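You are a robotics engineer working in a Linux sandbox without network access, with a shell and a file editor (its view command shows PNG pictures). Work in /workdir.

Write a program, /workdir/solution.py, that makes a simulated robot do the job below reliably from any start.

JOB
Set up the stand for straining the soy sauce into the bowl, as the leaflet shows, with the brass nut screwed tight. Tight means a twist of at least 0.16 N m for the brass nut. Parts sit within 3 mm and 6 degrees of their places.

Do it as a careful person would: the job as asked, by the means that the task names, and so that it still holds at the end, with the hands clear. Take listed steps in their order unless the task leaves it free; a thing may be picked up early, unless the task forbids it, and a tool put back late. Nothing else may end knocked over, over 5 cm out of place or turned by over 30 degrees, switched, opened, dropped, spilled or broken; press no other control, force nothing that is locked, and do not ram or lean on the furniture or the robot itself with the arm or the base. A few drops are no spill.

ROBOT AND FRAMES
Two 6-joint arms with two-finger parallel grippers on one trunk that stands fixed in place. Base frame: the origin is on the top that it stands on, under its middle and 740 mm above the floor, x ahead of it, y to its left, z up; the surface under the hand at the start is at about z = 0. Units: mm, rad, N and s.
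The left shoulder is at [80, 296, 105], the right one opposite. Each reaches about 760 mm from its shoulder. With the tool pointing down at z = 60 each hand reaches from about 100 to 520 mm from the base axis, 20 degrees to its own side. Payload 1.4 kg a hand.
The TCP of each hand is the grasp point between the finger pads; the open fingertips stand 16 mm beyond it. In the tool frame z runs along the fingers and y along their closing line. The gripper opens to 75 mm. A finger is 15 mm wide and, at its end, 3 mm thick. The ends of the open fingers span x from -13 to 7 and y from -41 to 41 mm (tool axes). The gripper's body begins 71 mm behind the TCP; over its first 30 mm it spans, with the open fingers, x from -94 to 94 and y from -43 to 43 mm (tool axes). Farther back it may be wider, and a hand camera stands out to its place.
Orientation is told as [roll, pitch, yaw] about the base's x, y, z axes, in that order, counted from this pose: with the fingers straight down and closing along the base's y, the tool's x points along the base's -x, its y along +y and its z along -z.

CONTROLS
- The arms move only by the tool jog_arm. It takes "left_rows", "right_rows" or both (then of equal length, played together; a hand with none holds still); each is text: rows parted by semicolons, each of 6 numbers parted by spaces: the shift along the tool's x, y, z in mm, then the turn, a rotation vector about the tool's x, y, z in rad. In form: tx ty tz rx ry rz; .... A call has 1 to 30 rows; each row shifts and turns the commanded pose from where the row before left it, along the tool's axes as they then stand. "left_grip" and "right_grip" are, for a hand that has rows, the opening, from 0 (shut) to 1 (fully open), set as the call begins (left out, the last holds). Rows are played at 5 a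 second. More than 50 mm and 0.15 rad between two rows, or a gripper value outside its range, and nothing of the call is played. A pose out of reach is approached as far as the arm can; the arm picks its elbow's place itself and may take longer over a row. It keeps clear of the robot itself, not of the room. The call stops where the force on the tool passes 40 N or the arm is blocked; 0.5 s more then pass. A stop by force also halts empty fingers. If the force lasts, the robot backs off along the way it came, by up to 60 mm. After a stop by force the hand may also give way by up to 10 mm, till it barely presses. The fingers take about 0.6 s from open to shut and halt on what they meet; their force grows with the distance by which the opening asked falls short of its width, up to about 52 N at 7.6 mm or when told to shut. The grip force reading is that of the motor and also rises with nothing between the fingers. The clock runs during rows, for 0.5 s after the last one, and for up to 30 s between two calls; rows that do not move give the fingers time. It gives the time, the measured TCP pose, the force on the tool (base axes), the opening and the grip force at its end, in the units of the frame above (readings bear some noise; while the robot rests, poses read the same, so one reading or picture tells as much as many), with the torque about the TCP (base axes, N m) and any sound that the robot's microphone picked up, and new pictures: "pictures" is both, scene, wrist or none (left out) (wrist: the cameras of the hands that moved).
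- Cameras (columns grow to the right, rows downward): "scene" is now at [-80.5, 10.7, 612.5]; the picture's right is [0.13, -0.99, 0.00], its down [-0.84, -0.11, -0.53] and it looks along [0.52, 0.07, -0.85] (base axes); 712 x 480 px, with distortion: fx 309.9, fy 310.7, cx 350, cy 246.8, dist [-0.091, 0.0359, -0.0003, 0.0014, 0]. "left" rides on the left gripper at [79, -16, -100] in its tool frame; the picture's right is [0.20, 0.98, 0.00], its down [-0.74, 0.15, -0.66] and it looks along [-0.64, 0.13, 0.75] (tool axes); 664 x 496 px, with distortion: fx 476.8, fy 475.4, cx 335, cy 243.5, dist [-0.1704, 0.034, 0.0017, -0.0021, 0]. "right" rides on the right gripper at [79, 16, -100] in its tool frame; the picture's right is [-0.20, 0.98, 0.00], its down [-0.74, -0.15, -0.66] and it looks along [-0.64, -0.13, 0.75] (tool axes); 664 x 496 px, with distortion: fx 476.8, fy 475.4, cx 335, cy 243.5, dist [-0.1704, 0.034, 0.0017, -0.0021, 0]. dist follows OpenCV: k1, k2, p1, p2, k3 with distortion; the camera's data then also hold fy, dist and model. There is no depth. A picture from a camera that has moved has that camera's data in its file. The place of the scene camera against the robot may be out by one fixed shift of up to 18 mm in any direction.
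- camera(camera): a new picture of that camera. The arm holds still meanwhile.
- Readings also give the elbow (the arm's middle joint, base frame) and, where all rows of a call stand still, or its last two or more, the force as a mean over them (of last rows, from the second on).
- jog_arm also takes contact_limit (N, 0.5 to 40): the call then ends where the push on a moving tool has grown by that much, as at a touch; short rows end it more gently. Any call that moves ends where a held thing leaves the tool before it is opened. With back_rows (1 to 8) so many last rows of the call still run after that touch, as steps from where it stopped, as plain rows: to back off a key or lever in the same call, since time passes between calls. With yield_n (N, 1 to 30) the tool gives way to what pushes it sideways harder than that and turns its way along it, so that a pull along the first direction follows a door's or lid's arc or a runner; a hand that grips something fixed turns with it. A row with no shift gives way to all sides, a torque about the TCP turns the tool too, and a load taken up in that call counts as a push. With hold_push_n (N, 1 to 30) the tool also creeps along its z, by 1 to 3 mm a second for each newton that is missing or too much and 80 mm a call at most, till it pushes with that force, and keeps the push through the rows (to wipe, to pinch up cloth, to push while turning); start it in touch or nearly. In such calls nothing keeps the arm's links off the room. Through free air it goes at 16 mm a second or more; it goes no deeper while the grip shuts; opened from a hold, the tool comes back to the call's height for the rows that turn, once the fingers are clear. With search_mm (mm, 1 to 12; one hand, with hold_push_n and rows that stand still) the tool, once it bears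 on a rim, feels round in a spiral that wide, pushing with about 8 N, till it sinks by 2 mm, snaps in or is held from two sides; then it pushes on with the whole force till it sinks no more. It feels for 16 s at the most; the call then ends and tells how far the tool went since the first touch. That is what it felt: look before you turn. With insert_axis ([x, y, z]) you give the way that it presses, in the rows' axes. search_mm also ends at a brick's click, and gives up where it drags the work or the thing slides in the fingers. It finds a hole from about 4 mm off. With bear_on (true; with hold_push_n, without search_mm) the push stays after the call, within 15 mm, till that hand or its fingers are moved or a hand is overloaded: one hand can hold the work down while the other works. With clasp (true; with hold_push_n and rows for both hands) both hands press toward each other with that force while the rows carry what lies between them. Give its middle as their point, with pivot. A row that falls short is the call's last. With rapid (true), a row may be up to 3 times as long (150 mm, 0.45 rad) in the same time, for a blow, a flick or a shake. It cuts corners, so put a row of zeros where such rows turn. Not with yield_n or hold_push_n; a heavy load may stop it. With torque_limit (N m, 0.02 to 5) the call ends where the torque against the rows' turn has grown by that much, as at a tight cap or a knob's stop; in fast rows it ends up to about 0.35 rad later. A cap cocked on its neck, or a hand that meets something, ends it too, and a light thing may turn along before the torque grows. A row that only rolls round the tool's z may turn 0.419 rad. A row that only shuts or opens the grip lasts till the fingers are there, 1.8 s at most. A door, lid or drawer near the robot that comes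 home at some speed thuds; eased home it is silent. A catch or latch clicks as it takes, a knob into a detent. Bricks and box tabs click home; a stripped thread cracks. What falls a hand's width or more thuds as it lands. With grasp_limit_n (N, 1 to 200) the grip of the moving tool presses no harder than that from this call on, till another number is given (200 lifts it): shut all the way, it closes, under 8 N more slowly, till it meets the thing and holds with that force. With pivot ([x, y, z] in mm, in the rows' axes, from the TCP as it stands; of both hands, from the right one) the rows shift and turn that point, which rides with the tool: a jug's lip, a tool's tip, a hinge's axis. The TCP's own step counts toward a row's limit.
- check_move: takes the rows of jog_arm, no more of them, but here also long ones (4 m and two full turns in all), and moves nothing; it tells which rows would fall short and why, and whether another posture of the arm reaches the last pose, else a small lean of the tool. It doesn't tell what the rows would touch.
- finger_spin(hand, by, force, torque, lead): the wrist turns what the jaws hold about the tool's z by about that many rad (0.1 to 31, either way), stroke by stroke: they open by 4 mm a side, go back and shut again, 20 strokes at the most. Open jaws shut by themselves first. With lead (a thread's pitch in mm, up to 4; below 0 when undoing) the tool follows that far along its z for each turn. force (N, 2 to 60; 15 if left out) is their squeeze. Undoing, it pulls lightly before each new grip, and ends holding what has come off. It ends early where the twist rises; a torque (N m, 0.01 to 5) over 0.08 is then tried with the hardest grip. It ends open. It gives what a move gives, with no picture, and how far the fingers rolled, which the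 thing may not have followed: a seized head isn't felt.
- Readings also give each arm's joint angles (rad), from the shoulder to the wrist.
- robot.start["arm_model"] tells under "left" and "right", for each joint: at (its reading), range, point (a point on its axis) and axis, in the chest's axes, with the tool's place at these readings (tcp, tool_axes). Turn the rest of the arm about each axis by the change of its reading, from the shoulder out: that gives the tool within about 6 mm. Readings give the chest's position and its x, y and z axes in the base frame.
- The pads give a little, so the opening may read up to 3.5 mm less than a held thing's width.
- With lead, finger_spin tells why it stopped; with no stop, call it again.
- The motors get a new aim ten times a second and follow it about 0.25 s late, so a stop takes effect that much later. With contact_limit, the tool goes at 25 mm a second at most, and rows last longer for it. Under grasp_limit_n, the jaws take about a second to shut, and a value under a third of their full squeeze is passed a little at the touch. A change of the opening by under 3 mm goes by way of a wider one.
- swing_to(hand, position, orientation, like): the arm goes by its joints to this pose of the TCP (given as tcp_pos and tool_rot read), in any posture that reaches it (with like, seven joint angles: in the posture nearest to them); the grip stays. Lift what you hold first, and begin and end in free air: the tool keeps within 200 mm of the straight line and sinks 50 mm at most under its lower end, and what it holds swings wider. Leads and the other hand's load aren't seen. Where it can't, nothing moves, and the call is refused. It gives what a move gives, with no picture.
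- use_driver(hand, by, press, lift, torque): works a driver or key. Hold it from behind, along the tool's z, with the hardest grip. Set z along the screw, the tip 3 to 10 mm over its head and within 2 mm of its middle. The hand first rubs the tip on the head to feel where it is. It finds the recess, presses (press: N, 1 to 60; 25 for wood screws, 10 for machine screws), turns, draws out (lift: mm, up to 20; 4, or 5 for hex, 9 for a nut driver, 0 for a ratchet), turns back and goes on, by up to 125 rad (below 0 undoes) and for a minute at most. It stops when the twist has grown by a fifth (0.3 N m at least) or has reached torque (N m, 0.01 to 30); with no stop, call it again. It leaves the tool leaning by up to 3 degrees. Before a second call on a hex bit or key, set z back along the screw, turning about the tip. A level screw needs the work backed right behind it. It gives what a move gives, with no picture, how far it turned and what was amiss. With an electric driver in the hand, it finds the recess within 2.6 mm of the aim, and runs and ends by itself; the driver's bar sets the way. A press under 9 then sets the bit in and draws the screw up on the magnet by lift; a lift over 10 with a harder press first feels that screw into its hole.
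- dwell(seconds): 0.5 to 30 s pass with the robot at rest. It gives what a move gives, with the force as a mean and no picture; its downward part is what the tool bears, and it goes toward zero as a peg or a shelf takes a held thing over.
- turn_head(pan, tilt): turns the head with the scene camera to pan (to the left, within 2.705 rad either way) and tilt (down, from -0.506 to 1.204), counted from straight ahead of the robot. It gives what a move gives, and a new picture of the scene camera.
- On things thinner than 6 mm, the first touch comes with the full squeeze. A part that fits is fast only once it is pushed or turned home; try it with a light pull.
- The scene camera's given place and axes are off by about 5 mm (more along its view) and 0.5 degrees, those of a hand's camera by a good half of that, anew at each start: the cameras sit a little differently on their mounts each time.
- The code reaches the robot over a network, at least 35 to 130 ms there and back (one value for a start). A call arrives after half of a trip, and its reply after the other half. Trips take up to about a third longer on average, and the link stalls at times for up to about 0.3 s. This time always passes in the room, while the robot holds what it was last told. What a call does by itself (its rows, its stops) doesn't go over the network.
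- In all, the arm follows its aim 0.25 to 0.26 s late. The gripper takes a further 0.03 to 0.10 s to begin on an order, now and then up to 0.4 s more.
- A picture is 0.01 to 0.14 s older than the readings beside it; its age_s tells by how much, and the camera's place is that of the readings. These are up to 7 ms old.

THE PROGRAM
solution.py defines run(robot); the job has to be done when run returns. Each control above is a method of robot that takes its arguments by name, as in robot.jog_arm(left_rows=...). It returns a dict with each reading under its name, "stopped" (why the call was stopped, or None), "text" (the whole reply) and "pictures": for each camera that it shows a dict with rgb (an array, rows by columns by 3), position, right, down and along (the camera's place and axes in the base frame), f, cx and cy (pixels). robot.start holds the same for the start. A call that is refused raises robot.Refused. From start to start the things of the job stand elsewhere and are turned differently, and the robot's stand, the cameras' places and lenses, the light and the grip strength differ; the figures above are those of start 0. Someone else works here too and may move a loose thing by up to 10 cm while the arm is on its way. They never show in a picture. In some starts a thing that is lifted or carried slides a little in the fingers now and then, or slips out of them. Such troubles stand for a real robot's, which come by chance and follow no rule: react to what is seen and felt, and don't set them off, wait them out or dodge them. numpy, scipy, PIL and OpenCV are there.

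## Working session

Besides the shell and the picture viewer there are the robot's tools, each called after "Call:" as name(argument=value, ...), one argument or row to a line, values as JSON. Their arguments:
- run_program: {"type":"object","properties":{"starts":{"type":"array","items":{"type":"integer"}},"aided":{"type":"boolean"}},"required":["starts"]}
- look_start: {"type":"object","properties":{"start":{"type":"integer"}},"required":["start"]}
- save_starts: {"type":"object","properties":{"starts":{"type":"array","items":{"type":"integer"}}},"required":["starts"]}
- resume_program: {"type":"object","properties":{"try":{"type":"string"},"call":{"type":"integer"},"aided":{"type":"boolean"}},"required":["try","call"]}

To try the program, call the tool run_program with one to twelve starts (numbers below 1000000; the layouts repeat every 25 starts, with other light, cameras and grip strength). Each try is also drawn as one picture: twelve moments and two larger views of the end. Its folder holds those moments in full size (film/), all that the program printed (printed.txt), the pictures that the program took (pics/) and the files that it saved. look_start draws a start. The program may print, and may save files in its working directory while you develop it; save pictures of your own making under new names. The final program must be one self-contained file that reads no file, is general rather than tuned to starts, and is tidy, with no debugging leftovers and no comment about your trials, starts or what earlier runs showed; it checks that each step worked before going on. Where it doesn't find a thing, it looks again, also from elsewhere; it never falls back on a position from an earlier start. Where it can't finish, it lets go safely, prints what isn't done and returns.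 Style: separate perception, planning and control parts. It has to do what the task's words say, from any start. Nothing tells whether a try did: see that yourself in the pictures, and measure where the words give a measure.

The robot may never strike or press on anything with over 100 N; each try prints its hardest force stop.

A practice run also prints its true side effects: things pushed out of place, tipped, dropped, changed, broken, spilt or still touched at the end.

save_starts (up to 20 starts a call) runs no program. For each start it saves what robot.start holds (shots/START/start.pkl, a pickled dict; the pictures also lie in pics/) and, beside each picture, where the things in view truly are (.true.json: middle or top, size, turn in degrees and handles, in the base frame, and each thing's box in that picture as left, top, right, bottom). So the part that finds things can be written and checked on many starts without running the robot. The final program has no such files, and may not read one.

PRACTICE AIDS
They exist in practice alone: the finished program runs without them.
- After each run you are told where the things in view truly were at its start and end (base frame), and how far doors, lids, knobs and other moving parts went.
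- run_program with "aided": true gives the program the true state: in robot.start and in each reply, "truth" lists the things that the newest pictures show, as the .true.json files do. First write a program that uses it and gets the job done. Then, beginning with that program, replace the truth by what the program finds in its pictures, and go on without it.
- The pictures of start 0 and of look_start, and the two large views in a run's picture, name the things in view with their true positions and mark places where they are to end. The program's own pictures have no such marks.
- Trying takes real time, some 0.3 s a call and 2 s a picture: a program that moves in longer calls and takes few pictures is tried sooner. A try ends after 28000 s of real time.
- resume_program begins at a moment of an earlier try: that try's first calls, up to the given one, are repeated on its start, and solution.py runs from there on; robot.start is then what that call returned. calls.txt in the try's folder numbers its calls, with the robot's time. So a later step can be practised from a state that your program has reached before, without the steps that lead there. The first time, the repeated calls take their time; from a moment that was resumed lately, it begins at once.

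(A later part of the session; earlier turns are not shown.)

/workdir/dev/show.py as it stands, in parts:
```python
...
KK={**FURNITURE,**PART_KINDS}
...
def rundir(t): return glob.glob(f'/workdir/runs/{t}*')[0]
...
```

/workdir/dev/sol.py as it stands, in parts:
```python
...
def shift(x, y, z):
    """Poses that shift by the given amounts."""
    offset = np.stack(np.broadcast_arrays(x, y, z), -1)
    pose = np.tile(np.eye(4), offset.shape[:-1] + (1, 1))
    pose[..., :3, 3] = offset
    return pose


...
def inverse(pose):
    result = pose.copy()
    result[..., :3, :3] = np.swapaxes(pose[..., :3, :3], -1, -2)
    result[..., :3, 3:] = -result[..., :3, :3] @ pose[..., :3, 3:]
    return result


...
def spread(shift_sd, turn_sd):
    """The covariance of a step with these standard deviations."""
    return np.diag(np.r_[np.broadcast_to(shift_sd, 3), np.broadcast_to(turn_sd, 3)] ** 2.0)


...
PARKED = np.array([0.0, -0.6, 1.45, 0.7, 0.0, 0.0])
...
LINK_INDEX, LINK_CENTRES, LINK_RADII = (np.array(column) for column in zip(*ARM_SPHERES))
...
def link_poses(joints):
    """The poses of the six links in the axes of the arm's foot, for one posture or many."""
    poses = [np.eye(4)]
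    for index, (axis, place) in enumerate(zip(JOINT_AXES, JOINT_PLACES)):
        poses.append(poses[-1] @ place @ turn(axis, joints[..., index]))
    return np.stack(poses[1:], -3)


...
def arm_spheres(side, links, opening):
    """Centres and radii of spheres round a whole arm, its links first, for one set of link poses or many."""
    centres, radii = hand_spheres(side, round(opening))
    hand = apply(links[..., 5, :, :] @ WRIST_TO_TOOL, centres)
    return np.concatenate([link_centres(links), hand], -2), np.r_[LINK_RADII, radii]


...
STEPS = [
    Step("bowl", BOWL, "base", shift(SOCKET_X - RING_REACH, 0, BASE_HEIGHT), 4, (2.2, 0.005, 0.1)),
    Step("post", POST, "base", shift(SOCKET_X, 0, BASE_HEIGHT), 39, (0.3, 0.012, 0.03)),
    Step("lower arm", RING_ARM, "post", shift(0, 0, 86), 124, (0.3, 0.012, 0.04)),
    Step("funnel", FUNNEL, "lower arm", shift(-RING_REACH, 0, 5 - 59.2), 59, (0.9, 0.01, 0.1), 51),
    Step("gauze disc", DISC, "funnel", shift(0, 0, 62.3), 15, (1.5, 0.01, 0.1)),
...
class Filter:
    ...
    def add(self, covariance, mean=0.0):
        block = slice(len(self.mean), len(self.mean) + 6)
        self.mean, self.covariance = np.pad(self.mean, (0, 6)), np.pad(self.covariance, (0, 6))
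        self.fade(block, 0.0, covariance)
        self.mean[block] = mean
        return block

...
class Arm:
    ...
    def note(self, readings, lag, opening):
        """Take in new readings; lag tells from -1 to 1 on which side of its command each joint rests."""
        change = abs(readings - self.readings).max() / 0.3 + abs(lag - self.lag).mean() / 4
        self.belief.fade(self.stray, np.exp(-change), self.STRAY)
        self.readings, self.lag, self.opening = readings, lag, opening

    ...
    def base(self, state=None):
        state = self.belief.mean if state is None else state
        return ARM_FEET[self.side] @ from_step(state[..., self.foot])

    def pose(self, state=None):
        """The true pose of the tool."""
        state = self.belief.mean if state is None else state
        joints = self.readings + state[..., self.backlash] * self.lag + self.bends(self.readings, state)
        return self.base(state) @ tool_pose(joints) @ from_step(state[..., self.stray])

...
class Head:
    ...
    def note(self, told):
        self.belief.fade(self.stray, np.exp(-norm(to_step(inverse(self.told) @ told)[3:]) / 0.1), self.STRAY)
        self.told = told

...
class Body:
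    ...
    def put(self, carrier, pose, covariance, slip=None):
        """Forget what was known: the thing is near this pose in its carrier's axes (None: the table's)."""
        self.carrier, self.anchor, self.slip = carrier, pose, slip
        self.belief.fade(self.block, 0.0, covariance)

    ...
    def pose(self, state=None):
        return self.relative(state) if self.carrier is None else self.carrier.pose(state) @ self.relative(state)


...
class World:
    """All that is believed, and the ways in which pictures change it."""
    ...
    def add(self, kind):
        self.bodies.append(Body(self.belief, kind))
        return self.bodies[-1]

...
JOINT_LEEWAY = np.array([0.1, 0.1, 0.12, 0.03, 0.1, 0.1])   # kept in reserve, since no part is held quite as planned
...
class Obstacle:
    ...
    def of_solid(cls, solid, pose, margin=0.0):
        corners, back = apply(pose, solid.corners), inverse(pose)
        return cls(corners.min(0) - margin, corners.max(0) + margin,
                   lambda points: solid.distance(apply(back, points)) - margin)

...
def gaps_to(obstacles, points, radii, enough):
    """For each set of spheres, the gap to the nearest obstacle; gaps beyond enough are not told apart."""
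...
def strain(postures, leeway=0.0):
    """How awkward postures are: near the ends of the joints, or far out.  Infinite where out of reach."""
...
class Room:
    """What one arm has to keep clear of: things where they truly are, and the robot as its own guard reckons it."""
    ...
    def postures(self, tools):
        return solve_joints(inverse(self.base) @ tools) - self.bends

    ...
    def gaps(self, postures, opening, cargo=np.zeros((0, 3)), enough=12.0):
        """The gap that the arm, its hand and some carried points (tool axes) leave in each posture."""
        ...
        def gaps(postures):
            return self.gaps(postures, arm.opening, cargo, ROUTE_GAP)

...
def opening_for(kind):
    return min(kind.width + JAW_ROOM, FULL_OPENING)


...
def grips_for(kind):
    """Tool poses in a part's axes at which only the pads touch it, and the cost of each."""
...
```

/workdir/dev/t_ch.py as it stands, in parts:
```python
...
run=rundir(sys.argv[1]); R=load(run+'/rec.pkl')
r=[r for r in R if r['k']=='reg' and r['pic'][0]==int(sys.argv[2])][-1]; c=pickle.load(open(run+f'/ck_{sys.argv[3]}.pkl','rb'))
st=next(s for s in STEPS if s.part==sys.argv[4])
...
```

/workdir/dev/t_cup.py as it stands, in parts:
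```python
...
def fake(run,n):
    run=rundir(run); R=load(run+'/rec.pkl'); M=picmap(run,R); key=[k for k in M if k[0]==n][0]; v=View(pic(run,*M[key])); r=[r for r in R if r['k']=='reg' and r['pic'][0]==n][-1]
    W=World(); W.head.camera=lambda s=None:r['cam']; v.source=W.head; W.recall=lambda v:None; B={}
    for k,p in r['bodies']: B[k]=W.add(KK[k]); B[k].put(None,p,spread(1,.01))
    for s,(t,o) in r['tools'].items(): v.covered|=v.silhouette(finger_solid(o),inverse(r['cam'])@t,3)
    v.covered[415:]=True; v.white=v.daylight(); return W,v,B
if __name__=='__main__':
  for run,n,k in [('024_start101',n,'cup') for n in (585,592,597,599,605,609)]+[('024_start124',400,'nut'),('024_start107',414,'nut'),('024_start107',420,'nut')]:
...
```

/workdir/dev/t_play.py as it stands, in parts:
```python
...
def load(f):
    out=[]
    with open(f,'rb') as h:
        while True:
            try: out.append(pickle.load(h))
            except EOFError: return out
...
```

```bash
cd /workdir/dev; cat > t_711.py <<'EOF'
from t_cup import *
run=rundir(sys.argv[1]); R=load(run+'/rec.pkl')
r=[r for r in R if r['k']=='reg' and r['pic'][0]==int(sys.argv[2])][-1]; c=pickle.load(open(run+f'/ck_{sys.argv[3]}.pkl','rb'))
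st=next(s for s in STEPS if s.part==sys.argv[4])
W=World(); B={}
for k,p in r['bodies']: B[k]=W.add(KK[k]); B[k].put(None,p,spread(1,.01)); B[k].trusted=k not in('tub','leaflet')
for s in STEPS[:STEPS.index(st)]: B[s.part].put(B[s.host],inverse(B[s.host].pose())@B[s.part].pose(),spread(1,.01))
for a in W.arms.values(): a.note(PARKED.copy(),np.zeros(6),75); a.looks=9
W.table_depth=c['depth']
for k,a in W.arms.items():
    for blk in (a.foot,a.offsets,a.flex): W.belief.mean[blk]=c['mean'][blk]
if __name__=='__main__':
  for k,b in B.items(): print(k,b.pose()[:3,3],np.degrees(np.arctan2(b.pose()[1,0],b.pose()[0,0])).round())
  part=B[st.part]; kind=part.kind; grips,_=grips_for(kind)
  for side,arm in W.arms.items():
    room=Room(W,arm,[part],alone=True)
    tools=(part.pose()@kind.symmetry@grips[:,None]).reshape(-1,4,4); tools=tools[tools[:,2,2]<.2]
    P=room.postures(tools)
    for lw in (0,JOINT_LEEWAY):
        ok=np.isfinite(strain(P,lw))
        ok2=ok&np.isfinite(strain(room.postures(tools@shift(0,0,-50)),lw))&np.isfinite(strain(room.postures(shift(0,0,30)@tools),lw))
        print(side,len(tools),ok.sum(),ok2.sum())
        if ok2.any():
            g=room.gaps(P[ok2],opening_for(kind)); o=np.argsort(-g)[:8]
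            for i in o:
                t=tools[ok2][i]; p=P[ok2][i]
                links=room.base@link_poses(p[None]+room.bends); pts,rad=arm_spheres(side,links,opening_for(kind)); mv=np.r_[LINK_INDEX>1,np.ones(len(rad)-len(LINK_INDEX),bool)]
                who={k:round(float(gaps_to([Obstacle.of_solid(b.solid,b.pose(),0 if b.trusted else 8)],pts[:,mv],rad[mv],30)[0]),1) for k,b in B.items() if b is not part}
                print('  ',round(g[i],1),'z',t[:3,2].round(2),'y',t[:3,1].round(2),p.round(2),{k:v for k,v in who.items() if v<12},'table',(pts[0,mv,2]-rad[mv]).min().round(1))
EOF
python3 t_711.py 040_start711 335 gauze spacer; ls ../runs/040_start711 ../runs/040_start711/film; ls ../runs/040_start711/pics | sed -n 130,190p | tr '\n' ' '
```

```text
base [ 365.33 -186.09   -0.22] 0.0
green board [356.45  63.39  -0.19] 0.0
blue board [ 370.47 -436.69    0.39] -0.0
leaflet [ 638.67 -387.88   -4.37] 1.0
tub [ 461.44 -705.07   -0.06] 3.0
post [ 436.86 -185.66   20.68] 0.0
bowl [ 331.61 -185.9    19.84] -0.0
spacer [ 611.78 -121.14   -0.3 ] 16.0
gauze disc [ 329.76 -188.82  113.73] 5.0
nut [ 183.39 -121.15    0.32] 2.0
basket [ 248.01 -566.35    8.32] -2.0
lower arm [ 435.31 -186.88  106.66] 0.0
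upper arm [379.63 223.89   0.17] -35.0
cup [ 229.5  -350.34    5.55] -18.0
funnel [ 330.26 -186.75   51.45] 6.0
left 1422 114 90
   -41.3 z [ 0.25 -0.88 -0.4 ] y [0.96 0.27 0.01] [-0.51  1.15  0.87  0.07 -0.7   0.34] {} table -41.3
   -44.3 z [ 0.25 -0.88 -0.4 ] y [0.96 0.27 0.01] [-0.51  1.16  0.87  0.06 -0.7   0.34] {} table -44.3
   -45.6 z [ 0.25 -0.88 -0.4 ] y [0.96 0.27 0.01] [-0.52  1.17  0.84  0.07 -0.7   0.34] {} table -45.6
   -47.3 z [ 0.25 -0.88 -0.4 ] y [0.96 0.27 0.01] [-0.51  1.16  0.87  0.05 -0.7   0.34] {} table -47.3
   -48.6 z [ 0.25 -0.88 -0.4 ] y [0.96 0.27 0.01] [-0.52  1.18  0.84  0.06 -0.7   0.34] {} table -48.6
   -50.3 z [ 0.25 -0.88 -0.4 ] y [0.96 0.27 0.01] [-0.52  1.2   0.82  0.07 -0.69  0.34] {} table -50.3
   -51.6 z [ 0.25 -0.88 -0.4 ] y [0.96 0.27 0.01] [-0.52  1.18  0.85  0.05 -0.7   0.34] {} table -51.6
   -53.3 z [ 0.25 -0.88 -0.4 ] y [0.96 0.27 0.01] [-0.52  1.2   0.82  0.06 -0.69  0.34] {} table -53.3
left 1422 117 115
   -27.2 z [ 0.24 -0.84 -0.49] y [0.96 0.27 0.01] [-0.53  1.24  0.61  0.35 -0.65  0.41] {} table -27.2
   -27.2 z [ 0.24 -0.84 -0.49] y [0.96 0.27 0.01] [-0.53  1.24  0.61  0.35 -0.65  0.41] {} table -27.2
   -30.2 z [ 0.24 -0.84 -0.49] y [0.96 0.27 0.01] [-0.53  1.24  0.62  0.34 -0.65  0.41] {} table -30.2
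   -30.2 z [ 0.24 -0.84 -0.49] y [0.96 0.27 0.01] [-0.53  1.24  0.62  0.34 -0.65  0.41] {} table -30.2
   -31.9 z [ 0.24 -0.84 -0.49] y [0.96 0.27 0.01] [-0.53  1.26  0.58  0.36 -0.64  0.41] {} table -31.9
   -31.9 z [ 0.24 -0.84 -0.49] y [0.96 0.27 0.01] [-0.53  1.26  0.58  0.36 -0.64  0.41] {} table -31.9
   -33.2 z [ 0.24 -0.84 -0.49] y [0.96 0.27 0.01] [-0.53  1.24  0.63  0.33 -0.65  0.41] {} table -33.2
   -33.2 z [ 0.24 -0.84 -0.49] y [0.96 0.27 0.01] [-0.53  1.24  0.63  0.33 -0.65  0.41] {} table -33.2
right 1422 144 126
   -7.7 z [ 0.49  0.13 -0.86] y [-0.27  0.96 -0.01] [ 0.32  0.98  0.86  0.77 -0.02  0.07] {'base': 10.6, 'leaflet': -7.7, 'post': 3.6} table 1.8
   -7.7 z [ 0.49  0.13 -0.86] y [-0.27  0.96 -0.01] [ 0.32  0.98  0.86  0.77 -0.02  0.07] {'base': 10.6, 'leaflet': -7.7, 'post': 3.6} table 1.8
   -8.1 z [ 0.49  0.13 -0.86] y [-0.27  0.96 -0.01] [ 0.32  0.98  0.85  0.78 -0.02  0.07] {'base': 11.3, 'leaflet': -8.1, 'post': 5.4} table 4.8
   -8.1 z [ 0.49  0.13 -0.86] y [-0.27  0.96 -0.01] [ 0.32  0.98  0.85  0.78 -0.02  0.07] {'base': 11.3, 'leaflet': -8.1, 'post': 5.4} table 4.8
   -8.2 z [ 0.49  0.13 -0.86] y [-0.27  0.96 -0.01] [ 0.32  0.98  0.87  0.76 -0.02  0.07] {'base': 10.7, 'leaflet': -8.2, 'post': 2.6} table -0.8
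   -8.2 z [ 0.49  0.13 -0.86] y [-0.27  0.96 -0.01] [ 0.32  0.98  0.87  0.76 -0.02  0.07] {'base': 10.7, 'leaflet': -8.2, 'post': 2.6} table -0.8
   -8.3 z [ 0.49  0.13 -0.86] y [-0.27  0.96 -0.01] [ 0.32  0.98  0.87  0.76 -0.02  0.07] {'base': 10.7, 'leaflet': -8.3, 'post': 2.1} table -1.2
   -8.3 z [ 0.49  0.13 -0.86] y [-0.27  0.96 -0.01] [ 0.32  0.98  0.87  0.76 -0.02  0.07] {'base': 10.7, 'leaflet': -8.3, 'post': 2.1} table -1.2
right 1422 145 126
   -7.7 z [ 0.49  0.13 -0.86] y [-0.27  0.96 -0.01] [ 0.32  0.98  0.86  0.77 -0.02  0.07] {'base': 10.6, 'leaflet': -7.7, 'post': 3.6} table 1.8
   -7.7 z [ 0.49  0.13 -0.86] y [-0.27  0.96 -0.01] [ 0.32  0.98  0.86  0.77 -0.02  0.07] {'base': 10.6, 'leaflet': -7.7, 'post': 3.6} table 1.8
   -8.1 z [ 0.49  0.13 -0.86] y [-0.27  0.96 -0.01] [ 0.32  0.98  0.85  0.78 -0.02  0.07] {'base': 11.3, 'leaflet': -8.1, 'post': 5.4} table 4.8
   -8.1 z [ 0.49  0.13 -0.86] y [-0.27  0.96 -0.01] [ 0.32  0.98  0.85  0.78 -0.02  0.07] {'base': 11.3, 'leaflet': -8.1, 'post': 5.4} table 4.8
   -8.2 z [ 0.49  0.13 -0.86] y [-0.27  0.96 -0.01] [ 0.32  0.98  0.87  0.76 -0.02  0.07] {'base': 10.7, 'leaflet': -8.2, 'post': 2.6} table -0.8
   -8.2 z [ 0.49  0.13 -0.86] y [-0.27  0.96 -0.01] [ 0.32  0.98  0.87  0.76 -0.02  0.07] {'base': 10.7, 'leaflet': -8.2, 'post': 2.6} table -0.8
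   -8.3 z [ 0.49  0.13 -0.86] y [-0.27  0.96 -0.01] [ 0.32  0.98  0.87  0.76 -0.02  0.07] {'base': 10.7, 'leaflet': -8.3, 'post': 2.1} table -1.2
   -8.3 z [ 0.49  0.13 -0.86] y [-0.27  0.96 -0.01] [ 0.32  0.98  0.87  0.76 -0.02  0.07] {'base': 10.7, 'leaflet': -8.3, 'post': 2.1} table -1.2
../runs/040_start711:
calls.txt
ck_bowl.pkl
ck_funnel.pkl
ck_gauze.pkl
ck_lower.pkl
ck_post.pkl
ck_survey.pkl
film
film.png
log.txt
pics
printed.txt
rec.pkl
solution.py

../runs/040_start711/film:
00_0s.png
01_18s.png
02_57s.png
03_91s.png
04_116s.png
05_148s.png
06_210s.png
07_264s.png
08_331s.png
09_409s.png
10_580s.png
11_714s.png
161_right.png 164_right.json 164_right.png 167_left.json 167_left.png 169_left.json 169_left.png 172_right.json 172_right.png 173_left.json 173_left.png 175_right.json 175_right.png 176_left.json 176_left.png 178_right.json 178_right.png 179_left.json 179_left.png 181_right.json 181_right.png 182_left.json 182_left.png 185_right.json 185_right.png 186_left.json 186_left.png 188_right.json 188_right.png 189_left.json 189_left.png 191_right.json 191_right.png 192_left.json 192_left.png 194_right.json 194_right.png 195_left.json 195_left.png 199_right.json 199_right.png 200_left.json 200_left.png 204_right.json 204_right.png 205_left.json 205_left.png 210_right.json 210_right.png 212_right.json 212_right.png 215_right.json 215_right.png 218_right.json 218_right.png 223_right.json 223_right.png 227_left.json 227_left.png 228_left.json 228_left.png 
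```

View /workdir/runs/040_start711/film/11_714s.png

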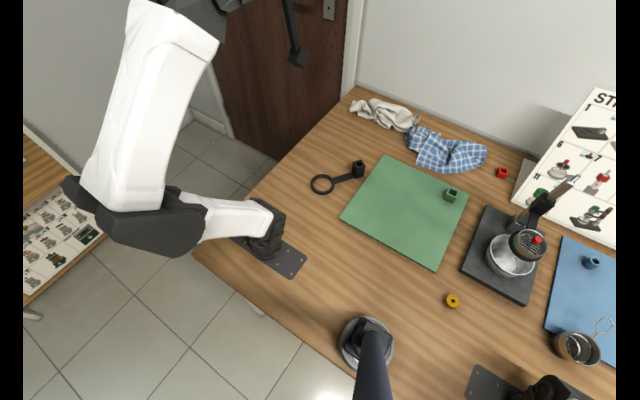

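```bash
cd /workdir; grep -n "leaflet\|LEAFLET" src/*.py | head -20; grep -n -i "leaflet" runs/040_start711/log.txt | head; cat runs/040_start711/printed.txt | tail -20; ls shots | head -40; python3 - <<'EOF'
import json,glob
f=sorted(glob.glob('/workdir/shots/11/pics/*scene*true.json'))
print(f)
for x in json.load(open(f[0])) if f else []: print(x)
EOF
```

```text
src/00_head.py:1:"""Set up the straining stand as its leaflet shows.
src/00_head.py:10:  the job     the leaflet's steps, each checked before the next begins
src/25_kit.py:77:LEAFLET = Kind(Solid(box((0, -210, 0), (3, 210, 297), "white").moved(shift(-97, 0, 6) @ turn(Y, 0.52))), PLAIN)
src/25_kit.py:123:FURNITURE = {"base": BASE, "green board": GREEN_BOARD, "blue board": BLUE_BOARD, "leaflet": LEAFLET, "tub": TUB}
src/25_kit.py:129:    """One step of the leaflet: a part goes straight down onto its seat."""
src/36_world.py:66:        """Which spots are in front of the leaflet and not taken by the robot or by a known thing."""
src/36_world.py:73:            if body.kind is LEAFLET:
src/60_scout.py:85:                if kind is LEAFLET:
src/70_job.py:2:# The job: the leaflet's steps
src/70_job.py:9:    """Works through the leaflet, checks each step and sets right what goes wrong."""
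16:[15 20s] note leaflet [ 638.7 -387.9   -4.4] tilt 0.00
spacer: it is not where it was
spacer: no way was found to take it up
spacer: no way was found to take it up
spacer: no way was found to take it up
spacer: no way was found to take it up
spacer: no way was found to take it up
spacer: no way was found to take it up
Stopped: the spacer could not be fitted.  Not done: spacer, upper arm, nut, cup, basket.
end 343 calls 714s real 1345s
0
1
10
11
12
13
14
15
16
18
19
2
20
21
22
23
24
3
4
5
6
7
8
9
['/workdir/shots/11/pics/000_scene.true.json']
time_s
things
```

```bash
cd /workdir; cat dev/t_elb.py dev/t_plan.py; grep -n "=====\|CHECKPOINT" runs/040_start704/log.txt runs/040_start702/log.txt runs/040_start711/log.txt; awk '/===== upper/{f=1} f' runs/040_start704/log.txt | grep -v "  reg" | cut -c1-220 | head -90
```

```text
import pickle,glob,re,numpy as np
np.set_printoptions(precision=2,suppress=True,linewidth=200)
def recs(f):
    with open(f,'rb') as h:
        while True:
            try: yield pickle.load(h)
            except Exception: return
R={r['n']:r for r in recs('/workdir/runs/040_start704/rec.pkl') if r['k']=='call'}
for n in (379,387,390,393,396,399,402,406): print(n,R[n]['post']['right'],R[n]['cmd']['right'])
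rows=[]
for d in sorted(glob.glob('/workdir/runs/0[34][02]_*')):
    try: R={r['n']:r for r in recs(d+'/rec.pkl') if r['k']=='call'}
    except Exception: continue
    step=None
    for l in open(d+'/log.txt'):
        m=re.search(r'===== (.*)',l)
        if m: step=m[1]
        m=re.match(r'\[(\d+) .*swoop err \[([^\]]*)\]',l)
        if m and int(m[1]) in R:
            r=R[int(m[1])]; side='left' if 'left_rows' in r['args'] else 'right'
            e=np.array(m[2].split(),float); rows.append((r['post'][side][2],np.hypot(*e[:2]),step,d[-12:]))
e=np.array([r[:2] for r in rows])
for lo,hi in ((0,.55),(.55,.7),(.7,.85),(.85,1.0),(1,1.2),(1.2,1.5),(1.5,3)):
    k=(e[:,0]>=lo)&(e[:,0]<hi)
    if k.any(): print(lo,hi,k.sum(),np.percentile(e[k,1],[50,90]),sorted({(r[2],r[3]) for r,kk in zip(rows,k) if kk})[:8] if hi<.9 else '')
from tru import *
import sys
def world_of(s):
    W=World(); TH={}
    for t in truth(survey_log(s)):
        k=KN[t['name']]; b=W.add(k); b.trusted=k not in (TUB,LEAFLET); b.name=t['name']; b.put(None,tpose(t),spread(1,.01)); TH.setdefault(k,[]).append(b)
    gb=TH[GREEN_BOARD][0].pose()[:3,3]
    for k,o in ((BASE,(-5,-250)),(LEAFLET,(255,-440)),(TUB,(80,-760))):
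        if k not in TH: b=W.add(k); b.trusted=k is BASE; b.put(None,shift(gb[0]+o[0],gb[1]+o[1],0),spread(1,.01)); TH[k]=[b]
    for a in W.arms.values(): a.note(PARKED.copy(),np.zeros(6),75); a.looks=9
    g=TABLE_GRID; W.table_depth=np.minimum(np.minimum(g[:,0]-20,700-g[:,0]),780-abs(g[:,1]))
    return W,TH
def desc(k,g):
    z=g[:3,2]; return f'lean {np.degrees(np.arccos(-z[2])):.0f} tcp {g[:3,3].round(0)}'
if __name__=='__main__':
  for st in STEPS:
    t0=time.time(); print(st.part,len(grips_for(st.kind)[0]),f'{time.time()-t0:.1f}s')
  for s in map(int,sys.argv[1:]):
    W,TH=world_of(s); N={'base':TH[BASE][0]}; print('== layout',s,N['base'].pose()[:2,3])
    for st in STEPS:
        if not TH.get(st.kind): print('  missing',st.part); b=W.add(st.kind); b.put(N[st.host],st.seat,spread(1,.01)); N[st.part]=b; continue
        b=N[st.part]=TH[st.kind].pop(0); t0=time.time(); out=''
        try:
            T=Transfer(W,b,N[st.host].pose()@st.seat,st.travel+HOVER,[]); nf={sd:int(np.isfinite(v).sum()) for sd,v in T.onward.items()}
            for it in range(3):
                side,tool=T.pick(LIFT+(20 if st.kind is POST else 0)); a=W.arms[side]
                R=Room(W,a); a.opening=opening_for(st.kind); q=R.postures(tool@shift(0,0,-STAND_OFF)); r1=R.route(q)
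                g0=Room(W,a,[b]).gaps(R.postures(tool)[None],a.opening)[0]
                b.put(a,inverse(tool)@b.pose(),spread(1,.01)); a.load=b; a.note(a.posture_for(shift(0,0,LIFT+(20 if st.kind is POST else 0))@tool),np.zeros(6),st.kind.width)
                stop,pose=T.destination(side); t2=pose@inverse(b.relative()); R=Room(W,a); q2=R.postures(shift(0,0,stop.rise)@t2); r2=R.route(q2)
                out+=f' {side[0]} {desc(st.kind,inverse(b.relative()))} guard {R.guard_gaps(R.postures(tool)[None],opening_for(st.kind),40)[0]:.0f}/{R.guard_gaps(R.postures(t2)[None],opening_for(st.kind),40)[0]:.0f} gap {g0:.0f}/{R.gaps(R.postures(t2)[None],opening_for(st.kind))[0]:.0f} az {np.degrees(np.arctan2(t2[1,2],t2[0,2])):.0f} q {q2} r{len(r1)}{len(r2)}'
                if st.kind is NUT and stop is T.seat: sk=best_stroke(W,b,pose); out+=f' stroke {sk[0]} {len(sk[2])}'
                if stop is T.seat:
                    a.note(q2,np.zeros(6),st.kind.width); o=W.arms['left' if side=='right' else 'right']
                    tg=pose[:3,3]+st.travel*UP; vp=viewpoints(Room(W,o),tg,220,.3,[a.camera()[:3,2]])
                    if vp: c=Room(W,o).tools(vp[0][1])@o.lens(); d=tg-c[:3,3]; out+=f' wit {vp[0][0]:.1f} d{norm(d):.0f} el{np.degrees(np.arcsin(-unit(d)[2])):.0f} x{np.degrees(np.arccos(unit(d)@a.camera()[:3,2])):.0f} r{len(Room(W,o).route(vp[0][1]))}'
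                    else: out+=' NOWIT'
                a.load=None; b.put(None,pose,spread(1,.01)); a.note(a.posture_for(t2@shift(0,0,-STAND_OFF)),np.zeros(6),opening_for(st.kind)); out+=f' back{len(Room(W,a).route(PARKED))}'; a.note(PARKED.copy(),np.zeros(6),75)
                if stop is T.seat: break
                out+=' REGRASP'
        except Setback as e: out+=f' FAIL {e}'
        for a in W.arms.values(): a.load=None; a.note(PARKED.copy(),np.zeros(6),75)
        b.put(N[st.host],st.seat,spread(1,.01))
        print(f'  {st.part:10s} {time.time()-t0:.1f}s',list(nf.values()),out,flush=True)
runs/040_start704/log.txt:45:[26 53s] CHECKPOINT survey 26
runs/040_start704/log.txt:46:[26 53s] ===== bowl
runs/040_start704/log.txt:168:[90 164s] CHECKPOINT bowl 90
runs/040_start704/log.txt:169:[90 164s] ===== post
runs/040_start704/log.txt:255:[152 256s] CHECKPOINT post 152
runs/040_start704/log.txt:256:[152 256s] ===== lower arm
runs/040_start704/log.txt:337:[211 341s] CHECKPOINT lower 211
runs/040_start704/log.txt:338:[211 341s] ===== funnel
runs/040_start704/log.txt:397:[252 405s] CHECKPOINT funnel 252
runs/040_start704/log.txt:398:[252 405s] ===== gauze disc
runs/040_start704/log.txt:459:[295 475s] CHECKPOINT gauze 295
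runs/040_start704/log.txt:460:[295 475s] ===== spacer
runs/040_start704/log.txt:532:[344 549s] CHECKPOINT spacer 344
runs/040_start704/log.txt:533:[344 549s] ===== upper arm
runs/040_start702/log.txt:45:[25 50s] CHECKPOINT survey 25
runs/040_start702/log.txt:46:[25 50s] ===== bowl
runs/040_start702/log.txt:151:[77 134s] CHECKPOINT bowl 77
runs/040_start702/log.txt:152:[77 134s] ===== post
runs/040_start702/log.txt:227:[130 213s] CHECKPOINT post 130
runs/040_start702/log.txt:228:[130 213s] ===== lower arm
runs/040_start702/log.txt:326:[199 312s] CHECKPOINT lower 199
runs/040_start702/log.txt:327:[199 312s] ===== funnel
runs/040_start702/log.txt:387:[237 363s] CHECKPOINT funnel 237
runs/040_start702/log.txt:388:[237 363s] ===== gauze disc
runs/040_start702/log.txt:451:[284 433s] CHECKPOINT gauze 284
runs/040_start702/log.txt:452:[284 433s] ===== spacer
runs/040_start702/log.txt:533:[339 515s] CHECKPOINT spacer 339
runs/040_start702/log.txt:534:[339 515s] ===== upper arm
runs/040_start702/log.txt:607:[388 586s] CHECKPOINT upper 388
runs/040_start702/log.txt:608:[388 586s] ===== nut
runs/040_start702/log.txt:880:[614 1090s] CHECKPOINT nut 614
runs/040_start702/log.txt:881:[614 1090s] ===== cup
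runs/040_start711/log.txt:45:[25 50s] CHECKPOINT survey 25
runs/040_start711/log.txt:46:[25 50s] ===== bowl
runs/040_start711/log.txt:155:[81 151s] CHECKPOINT bowl 81
runs/040_start711/log.txt:156:[81 151s] ===== post
runs/040_start711/log.txt:227:[124 213s] CHECKPOINT post 124
runs/040_start711/log.txt:228:[124 213s] ===== lower arm
runs/040_start711/log.txt:305:[175 285s] CHECKPOINT lower 175
runs/040_start711/log.txt:306:[175 285s] ===== funnel
runs/040_start711/log.txt:373:[225 369s] CHECKPOINT funnel 225
runs/040_start711/log.txt:374:[225 369s] ===== gauze disc
runs/040_start711/log.txt:545:[327 534s] CHECKPOINT gauze 327
runs/040_start711/log.txt:546:[327 534s] ===== spacer
[344 549s] ===== upper arm
[345 556s] travel right 2 [0.0, -0.6, 1.45, 0.7, 0.0, 0.0] short [-3.1  5.5 -6.4 16.5  8.6 -6.8]
[346 557s] opening left 44.0 -> 44.6 0.1
[347 563s] travel left 2 [-0.09, -0.33, 2.22, 1.05, 0.29, -0.97] short [ 3.4 -0.6 -5.6 -4.3  1.3 -2.7]
[349 565s] glide left [  8.6   8.7 -27.1] err [ 0.5 -0.9  0.2  2.4  2.6 -1.7] F [0.3, -2.6, 3.6] 44.6
[349 565s] trim 0 err [ 0.5 -0.9  0.2] [ 2.4  2.6 -1.7] bias [ 6.  -2.3 -3.8  3.3  0.2  3. ] f [1.04, 0.87, 1.1, 1.16, 1.14, 1.07]
[351 567s] glide left [  3.3   6.1 -19.5] err [-0.5  1.  -0.2 -4.1 -0.9  2.2] F [-0.2, -1.5, 2.1] 44.6
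[352 568s] trim 1 err [ 0.2  0.8 -1.3] [ 3.2 -4.8  3.2] bias [ 2.4 -1.2 -4.6  3.8  0.9  1.2] f [1.06, 0.9, 1.09, 1.15, 1.09, 1.04]
[353 568s] trim 0 err [ 0.   0.8 -0.7] [ 2.  -3.1  4.8] bias [ 2.4 -1.2 -4.6  3.8  0.9  1.2] f [1.06, 0.9, 1.09, 1.15, 1.09, 1.04]
[354 570s] opening left 0.0 -> 25.5 28.8
[355 571s] glide left [ 0.  0. 30.] err [ 2.2  0.9  1.5  3.8 -8.4  0.9] F [0.3, 0.6, -3.7] 25.5
[356 571s] hold upper arm True tcp [ 3.9  0.3 32.4] z [-0.31, -0.0, -0.95] | off [-145.2  344.7 -131.4] [0.2 0. ] yaw -2190
[356 571s] SETDOWN [355.  224.9   8. ] tilt 0.00
[358 582s] travel left 3 [-0.25, 0.16, 1.85, 1.19, -0.29, 1.91] short [-1.1  1.5  0.9  1.5  3.7 -0. ]
[359 582s] hold upper arm True tcp [ 3.9  0.3 32.3] z [-0.31, 0.0, -0.95] | off [ -76.5  249.8 -133. ] [14.7  8.7] yaw 1047
[360 585s] glide left [ -0.8   0.3 -24.3] err [-0.4 -0.3 -1.2 -3.9 -2.9 -5. ] F [-0.7, 0.9, 1.4] 25.5
[360 585s] trim 0 err [-0.4 -0.3 -1.2] [-3.9 -2.9 -5. ] bias [ 1.5  0.3 -4.   8.3  4.2 -1.2] f [1.06, 0.92, 0.94, 1.11, 1.1, 1.02]
[361 586s] glide left [ 0.4  0.3 -6.3] err [-0.5  0.1  1.9  4.1  3.9  0.4] F [1.7, 1.1, 2.6] 25.5
[363 588s] opening left 44.0 -> 44.5 0.0
[364 589s] glide left [ 8.1 13.4 47.5] err [ 0.9 -2.  -0.9  0.2 -4.3 -4.4] F [-0.9, -1.3, -3.0] 44.5
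[366 596s] travel left 2 [0.0, -0.6, 1.45, 0.7, 0.0, 0.0] short [  0.7  12.3 -11.2   7.9 -14.4  -3.5]
[367 598s] opening right 44.0 -> 43.5 0.0
[368 603s] travel right 2 [1.11, 0.62, 1.3, 0.4, -0.06, 0.1] short [-10.1  18.7 -22.8  11.5  10.2  -5.9]
[370 605s] glide right [ 14.1  18.1 -24.7] err [-0.7 -1.1 -1.6 -3.2 -6.5  8. ] F [-5.5, -8.2, -1.0] 43.5
[370 605s] trim 0 err [-0.7 -1.1 -1.6] [-3.2 -6.5  8. ] bias [  5.1  -1.  -15.7  18.7  -9.5  16.1] f [1.34, 1.07, 1.24, 0.98, 1.18, 0.95]
[372 607s] glide right [  8.5  12.3 -13.6] err [-2.5 -2.8 -2.1 -3.1  7.1  0.6] F [-4.9, -9.6, -2.1] 43.5
[374 609s] trim 2 err [ 0.1 -0.4  0.7] [7.3 1.4 0.6] bias [  4.9   1.5 -22.7  20.1  -8.6  15.8] f [1.35, 1.12, 1.29, 0.95, 1.2, 0.91]
[375 609s] trim 0 err [ 0.5 -0.1  1.2] [ 6.8 -1.1  1.1] bias [  4.9   1.5 -22.7  20.1  -8.6  15.8] f [1.35, 1.12, 1.29, 0.95, 1.2, 0.91]
[376 611s] opening right 0.0 -> 25.3 29.1
[377 612s] glide right [ 0.  0. 30.] err [-0.1 -0.6  7.3 15.5  0.2 -4.6] F [-0.9, -1.9, -4.5] 25.3
[378 612s] hold upper arm True tcp [-3.2  0.  31. ] z [0.67, 0.01, -0.74] | off [ -78.1  251.8 -126.5] [15.1 -1. ] yaw 1032
[379 618s] travel right 3 [0.79, 0.43, 0.75, 1.28, -0.51, 0.69] short [ -0.   15.2 -40.6  23.5  11.3   4.7]
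[380 618s] SLIP upper arm
[380 618s] hold upper arm True tcp [-3.5  0.1 32.7] z [0.6, 0.0, -0.8] | off [ 4.5 -1.5 70.3] [-90.1   8.3] yaw 2
[381 620s] opening left 75.0 -> 74.9 0.1
[382 624s] travel left 2 [-0.31, -0.82, 2.62, -0.15, -0.75, -1.29] short [ 5.2 -6.5  2.3 -1.6  0.7 -0.3]
[382 624s] aim left [431.3 -25.9 231.1] dir [0.93, -0.36, -0.11] range 351
[383 624s] SLIP gauze disc
[383 624s] SLIP funnel
[383 624s] hold upper arm True tcp [-3.2  0.1 32.4] z [0.6, -0.0, -0.8] | off [ 1.  -5.8 69.6] [-81.4  14.3] yaw -2
[385 632s] travel left 2 [-1.02, -0.91, 2.71, -0.16, 0.55, 1.82] short [-6.8 -7.8  1.  13.3  8.6  6.9]
[385 632s] aim left [431.3 -25.9 231.1] dir [0.35, -0.93, -0.09] range 350
[386 632s] hold upper arm True tcp [-3.   0.1 32.3] z [0.6, -0.0, -0.8] | off [ 0.9 -6.2 70.6] [-83.  13.] yaw -4
[386 632s] LINEUP (0, 0)
[387 635s] swoop err [ 4.9  2.5 -1.1] [  9.1 -10.9   2.6] bias [  7.2  20.3 -58.4  55.6  -4.   22.8] f [1.34, 0.85, 0.87, 0.82, 1.12, 0.88]
[389 635s] hold upper arm True tcp [-3.   0.1 32.6] z [0.6, -0.0, -0.8] | off [ 3.6  2.1 66. ] [-11.4  -9.6] yaw 1
[390 638s] swoop err [1.4 1.  1.5] [ 5.7 -7.4 -1.8] bias [  7.   21.5 -58.3  59.9  -3.1  22. ] f [1.34, 0.85, 0.87, 0.79, 1.12, 0.89]
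[392 638s] hold upper arm True tcp [-3.2  0.1 32.6] z [0.6, -0.0, -0.8] | off [ 1.4  0.8 65.4] [-8.  -5.9] yaw -3
[393 641s] swoop err [ 3.6  2.8 -0.7] [ 5.1 -6.8  1.3] bias [  7.5  16.9 -54.7  66.9  -3.2  23.4] f [1.34, 0.86, 0.88, 0.77, 1.12, 0.88]
[395 641s] hold upper arm True tcp [-3.2  0.1 32.5] z [0.6, -0.0, -0.8] | off [ 3.3  2.7 64.2] [-6.5 -5.5] yaw 0
[396 645s] swoop err [0.5 0.4 0.7] [ 1.3 -1.3  1.3] bias [  7.7  14.8 -49.3  65.8  -3.8  24.3] f [1.34, 0.87, 0.89, 0.77, 1.12, 0.88]
[398 645s] hold upper arm True tcp [-3.4  0.2 32.7] z [0.6, -0.0, -0.8] | off [ 0.8  0.7 64.1] [-4.4 -0.6] yaw 1
[399 648s] swoop err [-4.  -4.2  6.7] [-8.2  3.  -0.9] bias [  7.7  14.8 -49.3  65.8  -3.8  24.3] f [1.34, 0.87, 0.89, 0.77, 1.12, 0.88]
[400 648s] SLIP post
[401 648s] hold upper arm True tcp [-3.5  0.2 32.7] z [0.6, -0.0, -0.8] | off [-5.9 -5.3 60.5] [-4.   4.9] yaw 11
[403 655s] WIGGLE 0.8 [  7.5   9.3   1.3  19.1 -10.9  -9. ]
[405 655s] SLIP bowl
[405 655s] SLIP post
[405 655s] SLIP spacer
[405 655s] hold upper arm True tcp [-3.5  0.2 32.7] z [0.6, -0.0, -0.8] | off [-3.6  4.9 61.7] [-42.7 -14.1] yaw -6
[406 658s] glide right [ 4.8 -4.3 -8.6] err [ 11.5  11.    9.6  49.  -66.9  -2.3] F [1.0, 2.0, 1.6] 25.3
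[406 658s] SETBACK the right arm cannot reach so far
[407 659s] opening right 0.0 -> 25.3 28.7
[408 659s] hold upper arm True tcp [-3.6  0.2 32.7] z [0.6, -0.0, -0.8] | off [13.8 13.1 63.6] [-66.1 -44.5] yaw -1
[408 659s] SETBACK the right arm cannot reach so far
[409 660s] opening right 0.0 -> 25.3 28.5
[410 660s] hold upper arm True tcp [-3.6  0.2 32.7] z [0.6, 0.0, -0.8] | off [14.  13.  63.8] [-65.5 -43.7] yaw -1
[410 660s] SETBACK the right arm cannot reach so far
[411 661s] opening right 0.0 -> 25.3 28.8
[412 661s] hold upper arm True tcp [-3.6  0.2 32.7] z [0.6, 0.0, -0.8] | off [13.9 13.  63.6] [-65.1 -43.5] yaw 1
[412 661s] SETBACK the right arm cannot reach so far
[413 662s] opening right 0.0 -> 25.3 28.8
[414 662s] hold upper arm True tcp [-3.5  0.2 32.7] z [0.6, 0.0, -0.8] | off [13.7 13.  63.5] [-64.1 -44.2] yaw 3
[414 662s] SETBACK the right arm cannot reach so far
[415 663s] opening right 0.0 -> 25.3 28.7
[416 663s] hold upper arm True tcp [-3.6  0.2 32.7] z [0.6, 0.0, -0.8] | off [13.7 13.  63.4] [-64.2 -43.9] yaw 5
[416 663s] SETBACK the right arm cannot reach so far
[417 664s] opening right 0.0 -> 25.3 28.8
[418 664s] hold upper arm True tcp [-3.6  0.2 32.7] z [0.6, 0.0, -0.8] | off [13.7 13.  63.3] [-63.5 -44.7] yaw 6
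[418 664s] SETBACK the right arm cannot reach so far
[418 664s] SETBACK the upper arm could not be fitted
[419 666s] opening right 0.0 -> 25.3 29.0
[420 666s] hold upper arm True tcp [-3.6  0.2 32.7] z [0.6, 0.0, -0.8] | off [13.8 12.9 63.3] [-62.5 -45. ] yaw 3
[420 666s] SETBACK the right arm cannot reach so far
[421 670s] travel left 2 [0.0, -0.6, 1.45, 0.7, 0.0, 0.0] short [  5.4   4.7  -0.7 -13.2  -3.2  -5. ]
[422 675s] travel right 2 [0.0, -0.6, 1.45, 0.7, 0.0, 0.0] short [ 15.3 -24.8  45.3 -46.2 -27.  -17.4]
[423 676s] opening right 0.0 -> 25.3 28.7
[424 676s] hold upper arm True tcp [-3.6  0.2 32.7] z [0.6, 0.0, -0.8] | off [ -85.  -264.9  275.4] [-755.4    3. ] yaw 89
[424 676s] SETBACK the right arm cannot reach so far
[425 678s] travel right 2 [0.0, -0.6, 1.45, 0.7, 0.0, 0.0] short [-10.1  -9.1  21.2 -19.9  -2.9   0.2]
```

```bash
cd /workdir; cat src/34_belief.py | sed -n 60,170p; grep -n "def ramp" -A4 src/10_geometry.py; grep -n "def solve_joints" -A28 src/20_robot.py; sed -n 95,200p src/36_world.py
```

```text
        self.backlash = belief.add(spread(0.001, 0.001), (0.0047, 0.0009, 0.0005, 0.0008, 0.003, 0.003))
        self.flex = belief.add(spread(0.001, 0.003), (0, 0.0007, 0.001, 0.0075, 0.006, 0.003))
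        self.mount = belief.add(spread((1.5, 1.5, 3), 0.004))
        self.stray = belief.add(self.STRAY)
        self.readings, self.lag, self.opening = np.zeros(6), np.zeros(6), FULL_OPENING
        self.load = None   # the body that it holds
        self.looks = 0     # pictures that have told where it truly is

    def note(self, readings, lag, opening):
        """Take in new readings; lag tells from -1 to 1 on which side of its command each joint rests."""
        change = abs(readings - self.readings).max() / 0.3 + abs(lag - self.lag).mean() / 4
        self.belief.fade(self.stray, np.exp(-change), self.STRAY)
        self.readings, self.lag, self.opening = readings, lag, opening

    @property
    def play(self):
        return self.belief.mean[self.backlash]

    @property
    def posture(self):
        """The readings as they would be without play in the gears; plans are made in these terms."""
        return self.readings + self.play * self.lag

    def load_torques(self, joints):
        if self.load is None:
            return np.zeros_like(joints)
        balance = self.load.kind.centre(self.load.anchor)
        return tool_torques(joints, balance, -GRAVITY * self.load.kind.mass * UP)

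    def bends(self, posture, state=None):
        """The true joint angles less the posture."""
        state = self.belief.mean if state is None else state
        return state[..., self.offsets] + state[..., self.flex] * (weight_torques(posture) + self.load_torques(posture))

    def base(self, state=None):
        state = self.belief.mean if state is None else state
        return ARM_FEET[self.side] @ from_step(state[..., self.foot])

    def pose(self, state=None):
        """The true pose of the tool."""
        state = self.belief.mean if state is None else state
        joints = self.readings + state[..., self.backlash] * self.lag + self.bends(self.readings, state)
        return self.base(state) @ tool_pose(joints) @ from_step(state[..., self.stray])

    def lens(self, state=None):
        """The camera's pose in tool axes."""
        state = self.belief.mean if state is None else state
        return CAMERA_MOUNTS[self.side] @ from_step(state[..., self.mount])

    def camera(self, state=None):
        return self.pose(state) @ self.lens(state)

    def posture_for(self, tools):
        """The postures in which the tool would truly have these poses."""
        joints = solve_joints(inverse(self.base()) @ tools @ from_step(-self.belief.mean[self.stray]))
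        return joints - self.bends(joints)

    def links(self, postures):
        """The true poses of the links in some postures."""
        return self.base() @ link_poses(postures + self.bends(postures))


class Head:
    """Where the scene camera truly is, given where it is told to be."""
    STRAY = spread(0.3, 0.002)

    def __init__(self, belief):
        self.belief, self.told, self.looks = belief, np.eye(4), 0
        self.foot = belief.add(spread(8, 0.002))
        self.mount = belief.add(spread((3, 3, 5), 0.008))
        self.stray = belief.add(self.STRAY)

    def note(self, told):
        self.belief.fade(self.stray, np.exp(-norm(to_step(inverse(self.told) @ told)[3:]) / 0.1), self.STRAY)
        self.told = told

    def camera(self, state=None):
        state = self.belief.mean if state is None else state
        return from_step(state[..., self.foot]) @ self.told @ from_step(state[..., self.mount] + state[..., self.stray])


class Body:
    """A thing on the table, in a hand, or seated on another thing."""

    def __init__(self, belief, kind):
        self.belief, self.kind, self.solid = belief, kind, kind.solid
        self.block = belief.add(np.eye(6))
        self.carrier, self.anchor = None, np.eye(4)
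        self.slip = None   # the covariance of a sudden move on its carrier
        self.trusted = False

    @property
    def is_loose(self):
        """Whether it is a part that is neither held nor seated."""
        return self.carrier is None and self.kind.width > 0

    def put(self, carrier, pose, covariance, slip=None):
        """Forget what was known: the thing is near this pose in its carrier's axes (None: the table's)."""
        self.carrier, self.anchor, self.slip = carrier, pose, slip
        self.belief.fade(self.block, 0.0, covariance)

    def loosen(self, share=1.0):
        """Allow for a share of a slip."""
        self.belief.covariance[self.block, self.block] += share ** 2 * self.slip

    def relative(self, state=None):
        state = self.belief.mean if state is None else state
        return self.anchor @ from_step(state[..., self.block])

    def pose(self, state=None):
        return self.relative(state) if self.carrier is None else self.carrier.pose(state) @ self.relative(state)
88:def solve_joints(tool):
89-    """The elbow-up posture for tool poses in the axes of the arm's foot; NaN where out of reach."""
90-    wrist = tool @ inverse(WRIST_TO_TOOL)
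91-    yaw = np.arctan2(wrist[..., 1, 3], wrist[..., 0, 3])
92-    local = turn(Z, -yaw) @ wrist
93-    pitch = np.arctan2(-local[..., 2, 0], local[..., 0, 0])
94-    out = local[..., 0, 3] - SHOULDER - WRIST * np.cos(pitch)
95-    up = local[..., 2, 3] + WRIST * np.sin(pitch)
96-    lower = np.hypot(FOREARM, FOREARM_RISE)
97-    cosine = (out ** 2 + up ** 2 - UPPER_ARM ** 2 - lower ** 2) / (2 * UPPER_ARM * lower)
98-    bend = np.arccos(np.where(abs(cosine) < 1, cosine, np.nan))
99-    shoulder = np.arctan2(out, up) - np.arctan2(lower * np.sin(bend), UPPER_ARM + lower * np.cos(bend))
100-    elbow = bend + np.arctan2(FOREARM_RISE, FOREARM)
101-    return np.stack([yaw, shoulder, elbow, pitch - shoulder - elbow + np.pi / 2,
102-                     np.arcsin(np.clip(local[..., 1, 0], -1, 1)), np.arctan2(-local[..., 1, 2], local[..., 1, 1])], -1)
103-
104-
105-def joint_axes(links):
106-    return np.stack([links[..., index, :3, axis] for index, axis in enumerate(JOINT_AXES)], -2)
107-
108-
109-def joint_torques(joints, link, point, force):
110-    """The torques (N m) that a force at a point of a link puts on the joints."""
111-    links = link_poses(joints)
112-    levers = apply(links[..., link, :, :], np.reshape(point, (1, 3))) - links[..., :3, 3]
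113-    return (np.cross(levers, force) * joint_axes(links)).sum(-1) * (np.arange(6) <= link) / 1000
114-
115-
116-def weight_torques(joints):
    def register(self, view, bodies):
        """Fit things to a picture and learn from those that it bears out.  Returns each one's support."""
        self.recall(view)
        bodies = [body for body in bodies if self.in_view(view, body)]
        verdict = {}
        while bodies:
            def poses_of(state):
                return inverse(view.source.camera(state))[..., None, :, :] @ np.stack([b.pose(state) for b in bodies], -3)

            poses, slopes = self.belief.linearise(poses_of)
            noise = block_diag(*[fit_noise(view, body.solid, pose) for body, pose in zip(bodies, poses)])
            steady = slopes @ self.belief.covariance @ slopes.T + noise
            slips = {body: slopes[:, body.block] @ body.slip @ slopes[:, body.block].T
                     for body in self.bodies if body.slip is not None}
            fit = Fit(view, [body.solid for body in bodies], poses, steady + sum(slips.values()),
                      self.placed(view, bodies)).solve()
            verdict.update({body: support for body, support, count in zip(bodies, fit.support, fit.counts) if count >= 25})
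            good = (fit.support >= SEEN) & (fit.counts >= 10)
            if good.all():
                for body in slipped(fit, steady, slips):
                    body.loosen()
                self.belief.absorb(poses_of, noise, fit)
                view.source.looks += 1
                for body in bodies:
                    if body.is_loose:
                        self.ground(body)
                break
            bodies = list(itertools.compress(bodies, good))
        return verdict

    def relocate(self, view, body, candidates, covariance, least=0.6):
        """Seek a carried thing near some poses in its carrier's axes.  Returns whether it was found."""
        carrier = inverse(view.source.camera()) @ body.carrier.pose()
        fits = [Fit(view, [body.solid], pose[None], covariance, self.placed(view, [body])).solve(tries=1)
                for pose in carrier @ candidates]
        best = max(fits, key=lambda fit: fit.support[0] * fit.counts[0] / (fit.counts[0] + 20))
        if best.support[0] < least or best.counts[0] < 25:
            return False
        body.put(body.carrier, inverse(carrier) @ best.poses[0], covariance, body.slip)
        return self.register(view, [body]).get(body, 0.0) >= SEEN

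    def orient(self, view, body):
        """Turn a round thing to where a picture shows its handle, if it has one.  Returns whether its heading is sure."""
        if body.kind.handle is None:
            return True
        turns = circle(120)
        poses = inverse(view.source.camera()) @ body.pose() @ turns
        others = self.placed(view, [each for each in self.bodies if each is body or not each.trusted])
        others = [other for other in others if other[0] not in FLAT_SOLIDS] + [(Solid(body.solid.pieces[0]), poses[0])]
        marks = np.array([handle_mark(view, body.kind.handle, pose, others) for pose in poses])
        unturned = turns[:, 0, 0] > 0.99
        best = (marks + 0.04 * unturned).argmax()
        if marks[best] > PLAIN_HANDLE and not unturned[best]:
            body.put(body.carrier, body.relative() @ turns[best], spread(2, 0.06), body.slip)
            self.register(view, [body])
        return marks[best] > PLAIN_HANDLE


def slipped(fit, prior, slips):
    """The things that have slipped: those whose slips, added to a prior, explain a fit better."""
    slips = dict(slips)
    while slips:
        body = max(slips, key=lambda each: fit.evidence(prior + slips[each]))
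        if fit.evidence(prior + slips[body]) < fit.evidence(prior) + 1:
            return
        prior = prior + slips.pop(body)
        yield body


def handle_mark(view, handle, pose, others):
    """How far a handle stands out in a picture; one that is mostly hidden counts for little."""
    pixels, normals, _ = view.contour(pose, *visible_outline(view, handle, pose, others, 3.0)[:2])
    return view.standout(pixels, normals).sum() / (len(pixels) + 60)


def arm_mask(view, arm):
    """The pixels where an arm shows; what it holds in front of itself is left free."""
    seen = inverse(view.source.camera())
    near, far = np.zeros((2, *view.covered.shape), np.uint8)
    if arm is view.source:
        near[rack_row(view, arm):] = 1
    else:
        centres, radii = arm_spheres(arm.side, arm.links(arm.posture), arm.opening)
        reach = norm((seen @ arm.pose())[:3, 3])
        for centre, radius in zip(apply(seen, centres[radii > 5]), radii[radii > 5]):
            if centre[2] > radius and norm(centre[:2]) < 1.6 * centre[2]:
                pixel, size = view.project(centre).astype(int).tolist(), int(radius / centre[2] * view.focal[0]) + 2
                cv2.circle(far if norm(centre) > reach else near, pixel, size, 1, -1)
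        if arm.load:
            far[view.silhouette(arm.load.solid, seen @ arm.load.pose(), 10)] = 0
    return (near + far > 0) | view.silhouette(finger_solid(arm.opening), seen @ arm.pose(), 3)


def rack_row(view, arm):
    """The row of a hand's picture below which its own gripper's body may show."""
    return int(view.project(apply(inverse(arm.lens()), np.array([(7.0, 0, -62)])))[0, 1]) - 25


def fit_noise(view, solid, pose):
    """What a fitted pose is off by however many edges bear it out: blur and the model's own errors."""
    middle = apply(pose, solid.middle[None])[0]
    across = 0.08 + 0.12 * norm(middle) / view.focal[0]
    ray = pose[:3, :3].T @ unit(middle)
    noise = spread(across, across / solid.radius)
    noise[:3, :3] += np.outer(ray, ray) * (across * norm(middle) / solid.radius) ** 2
    return carried(shift(*solid.middle), noise)
```

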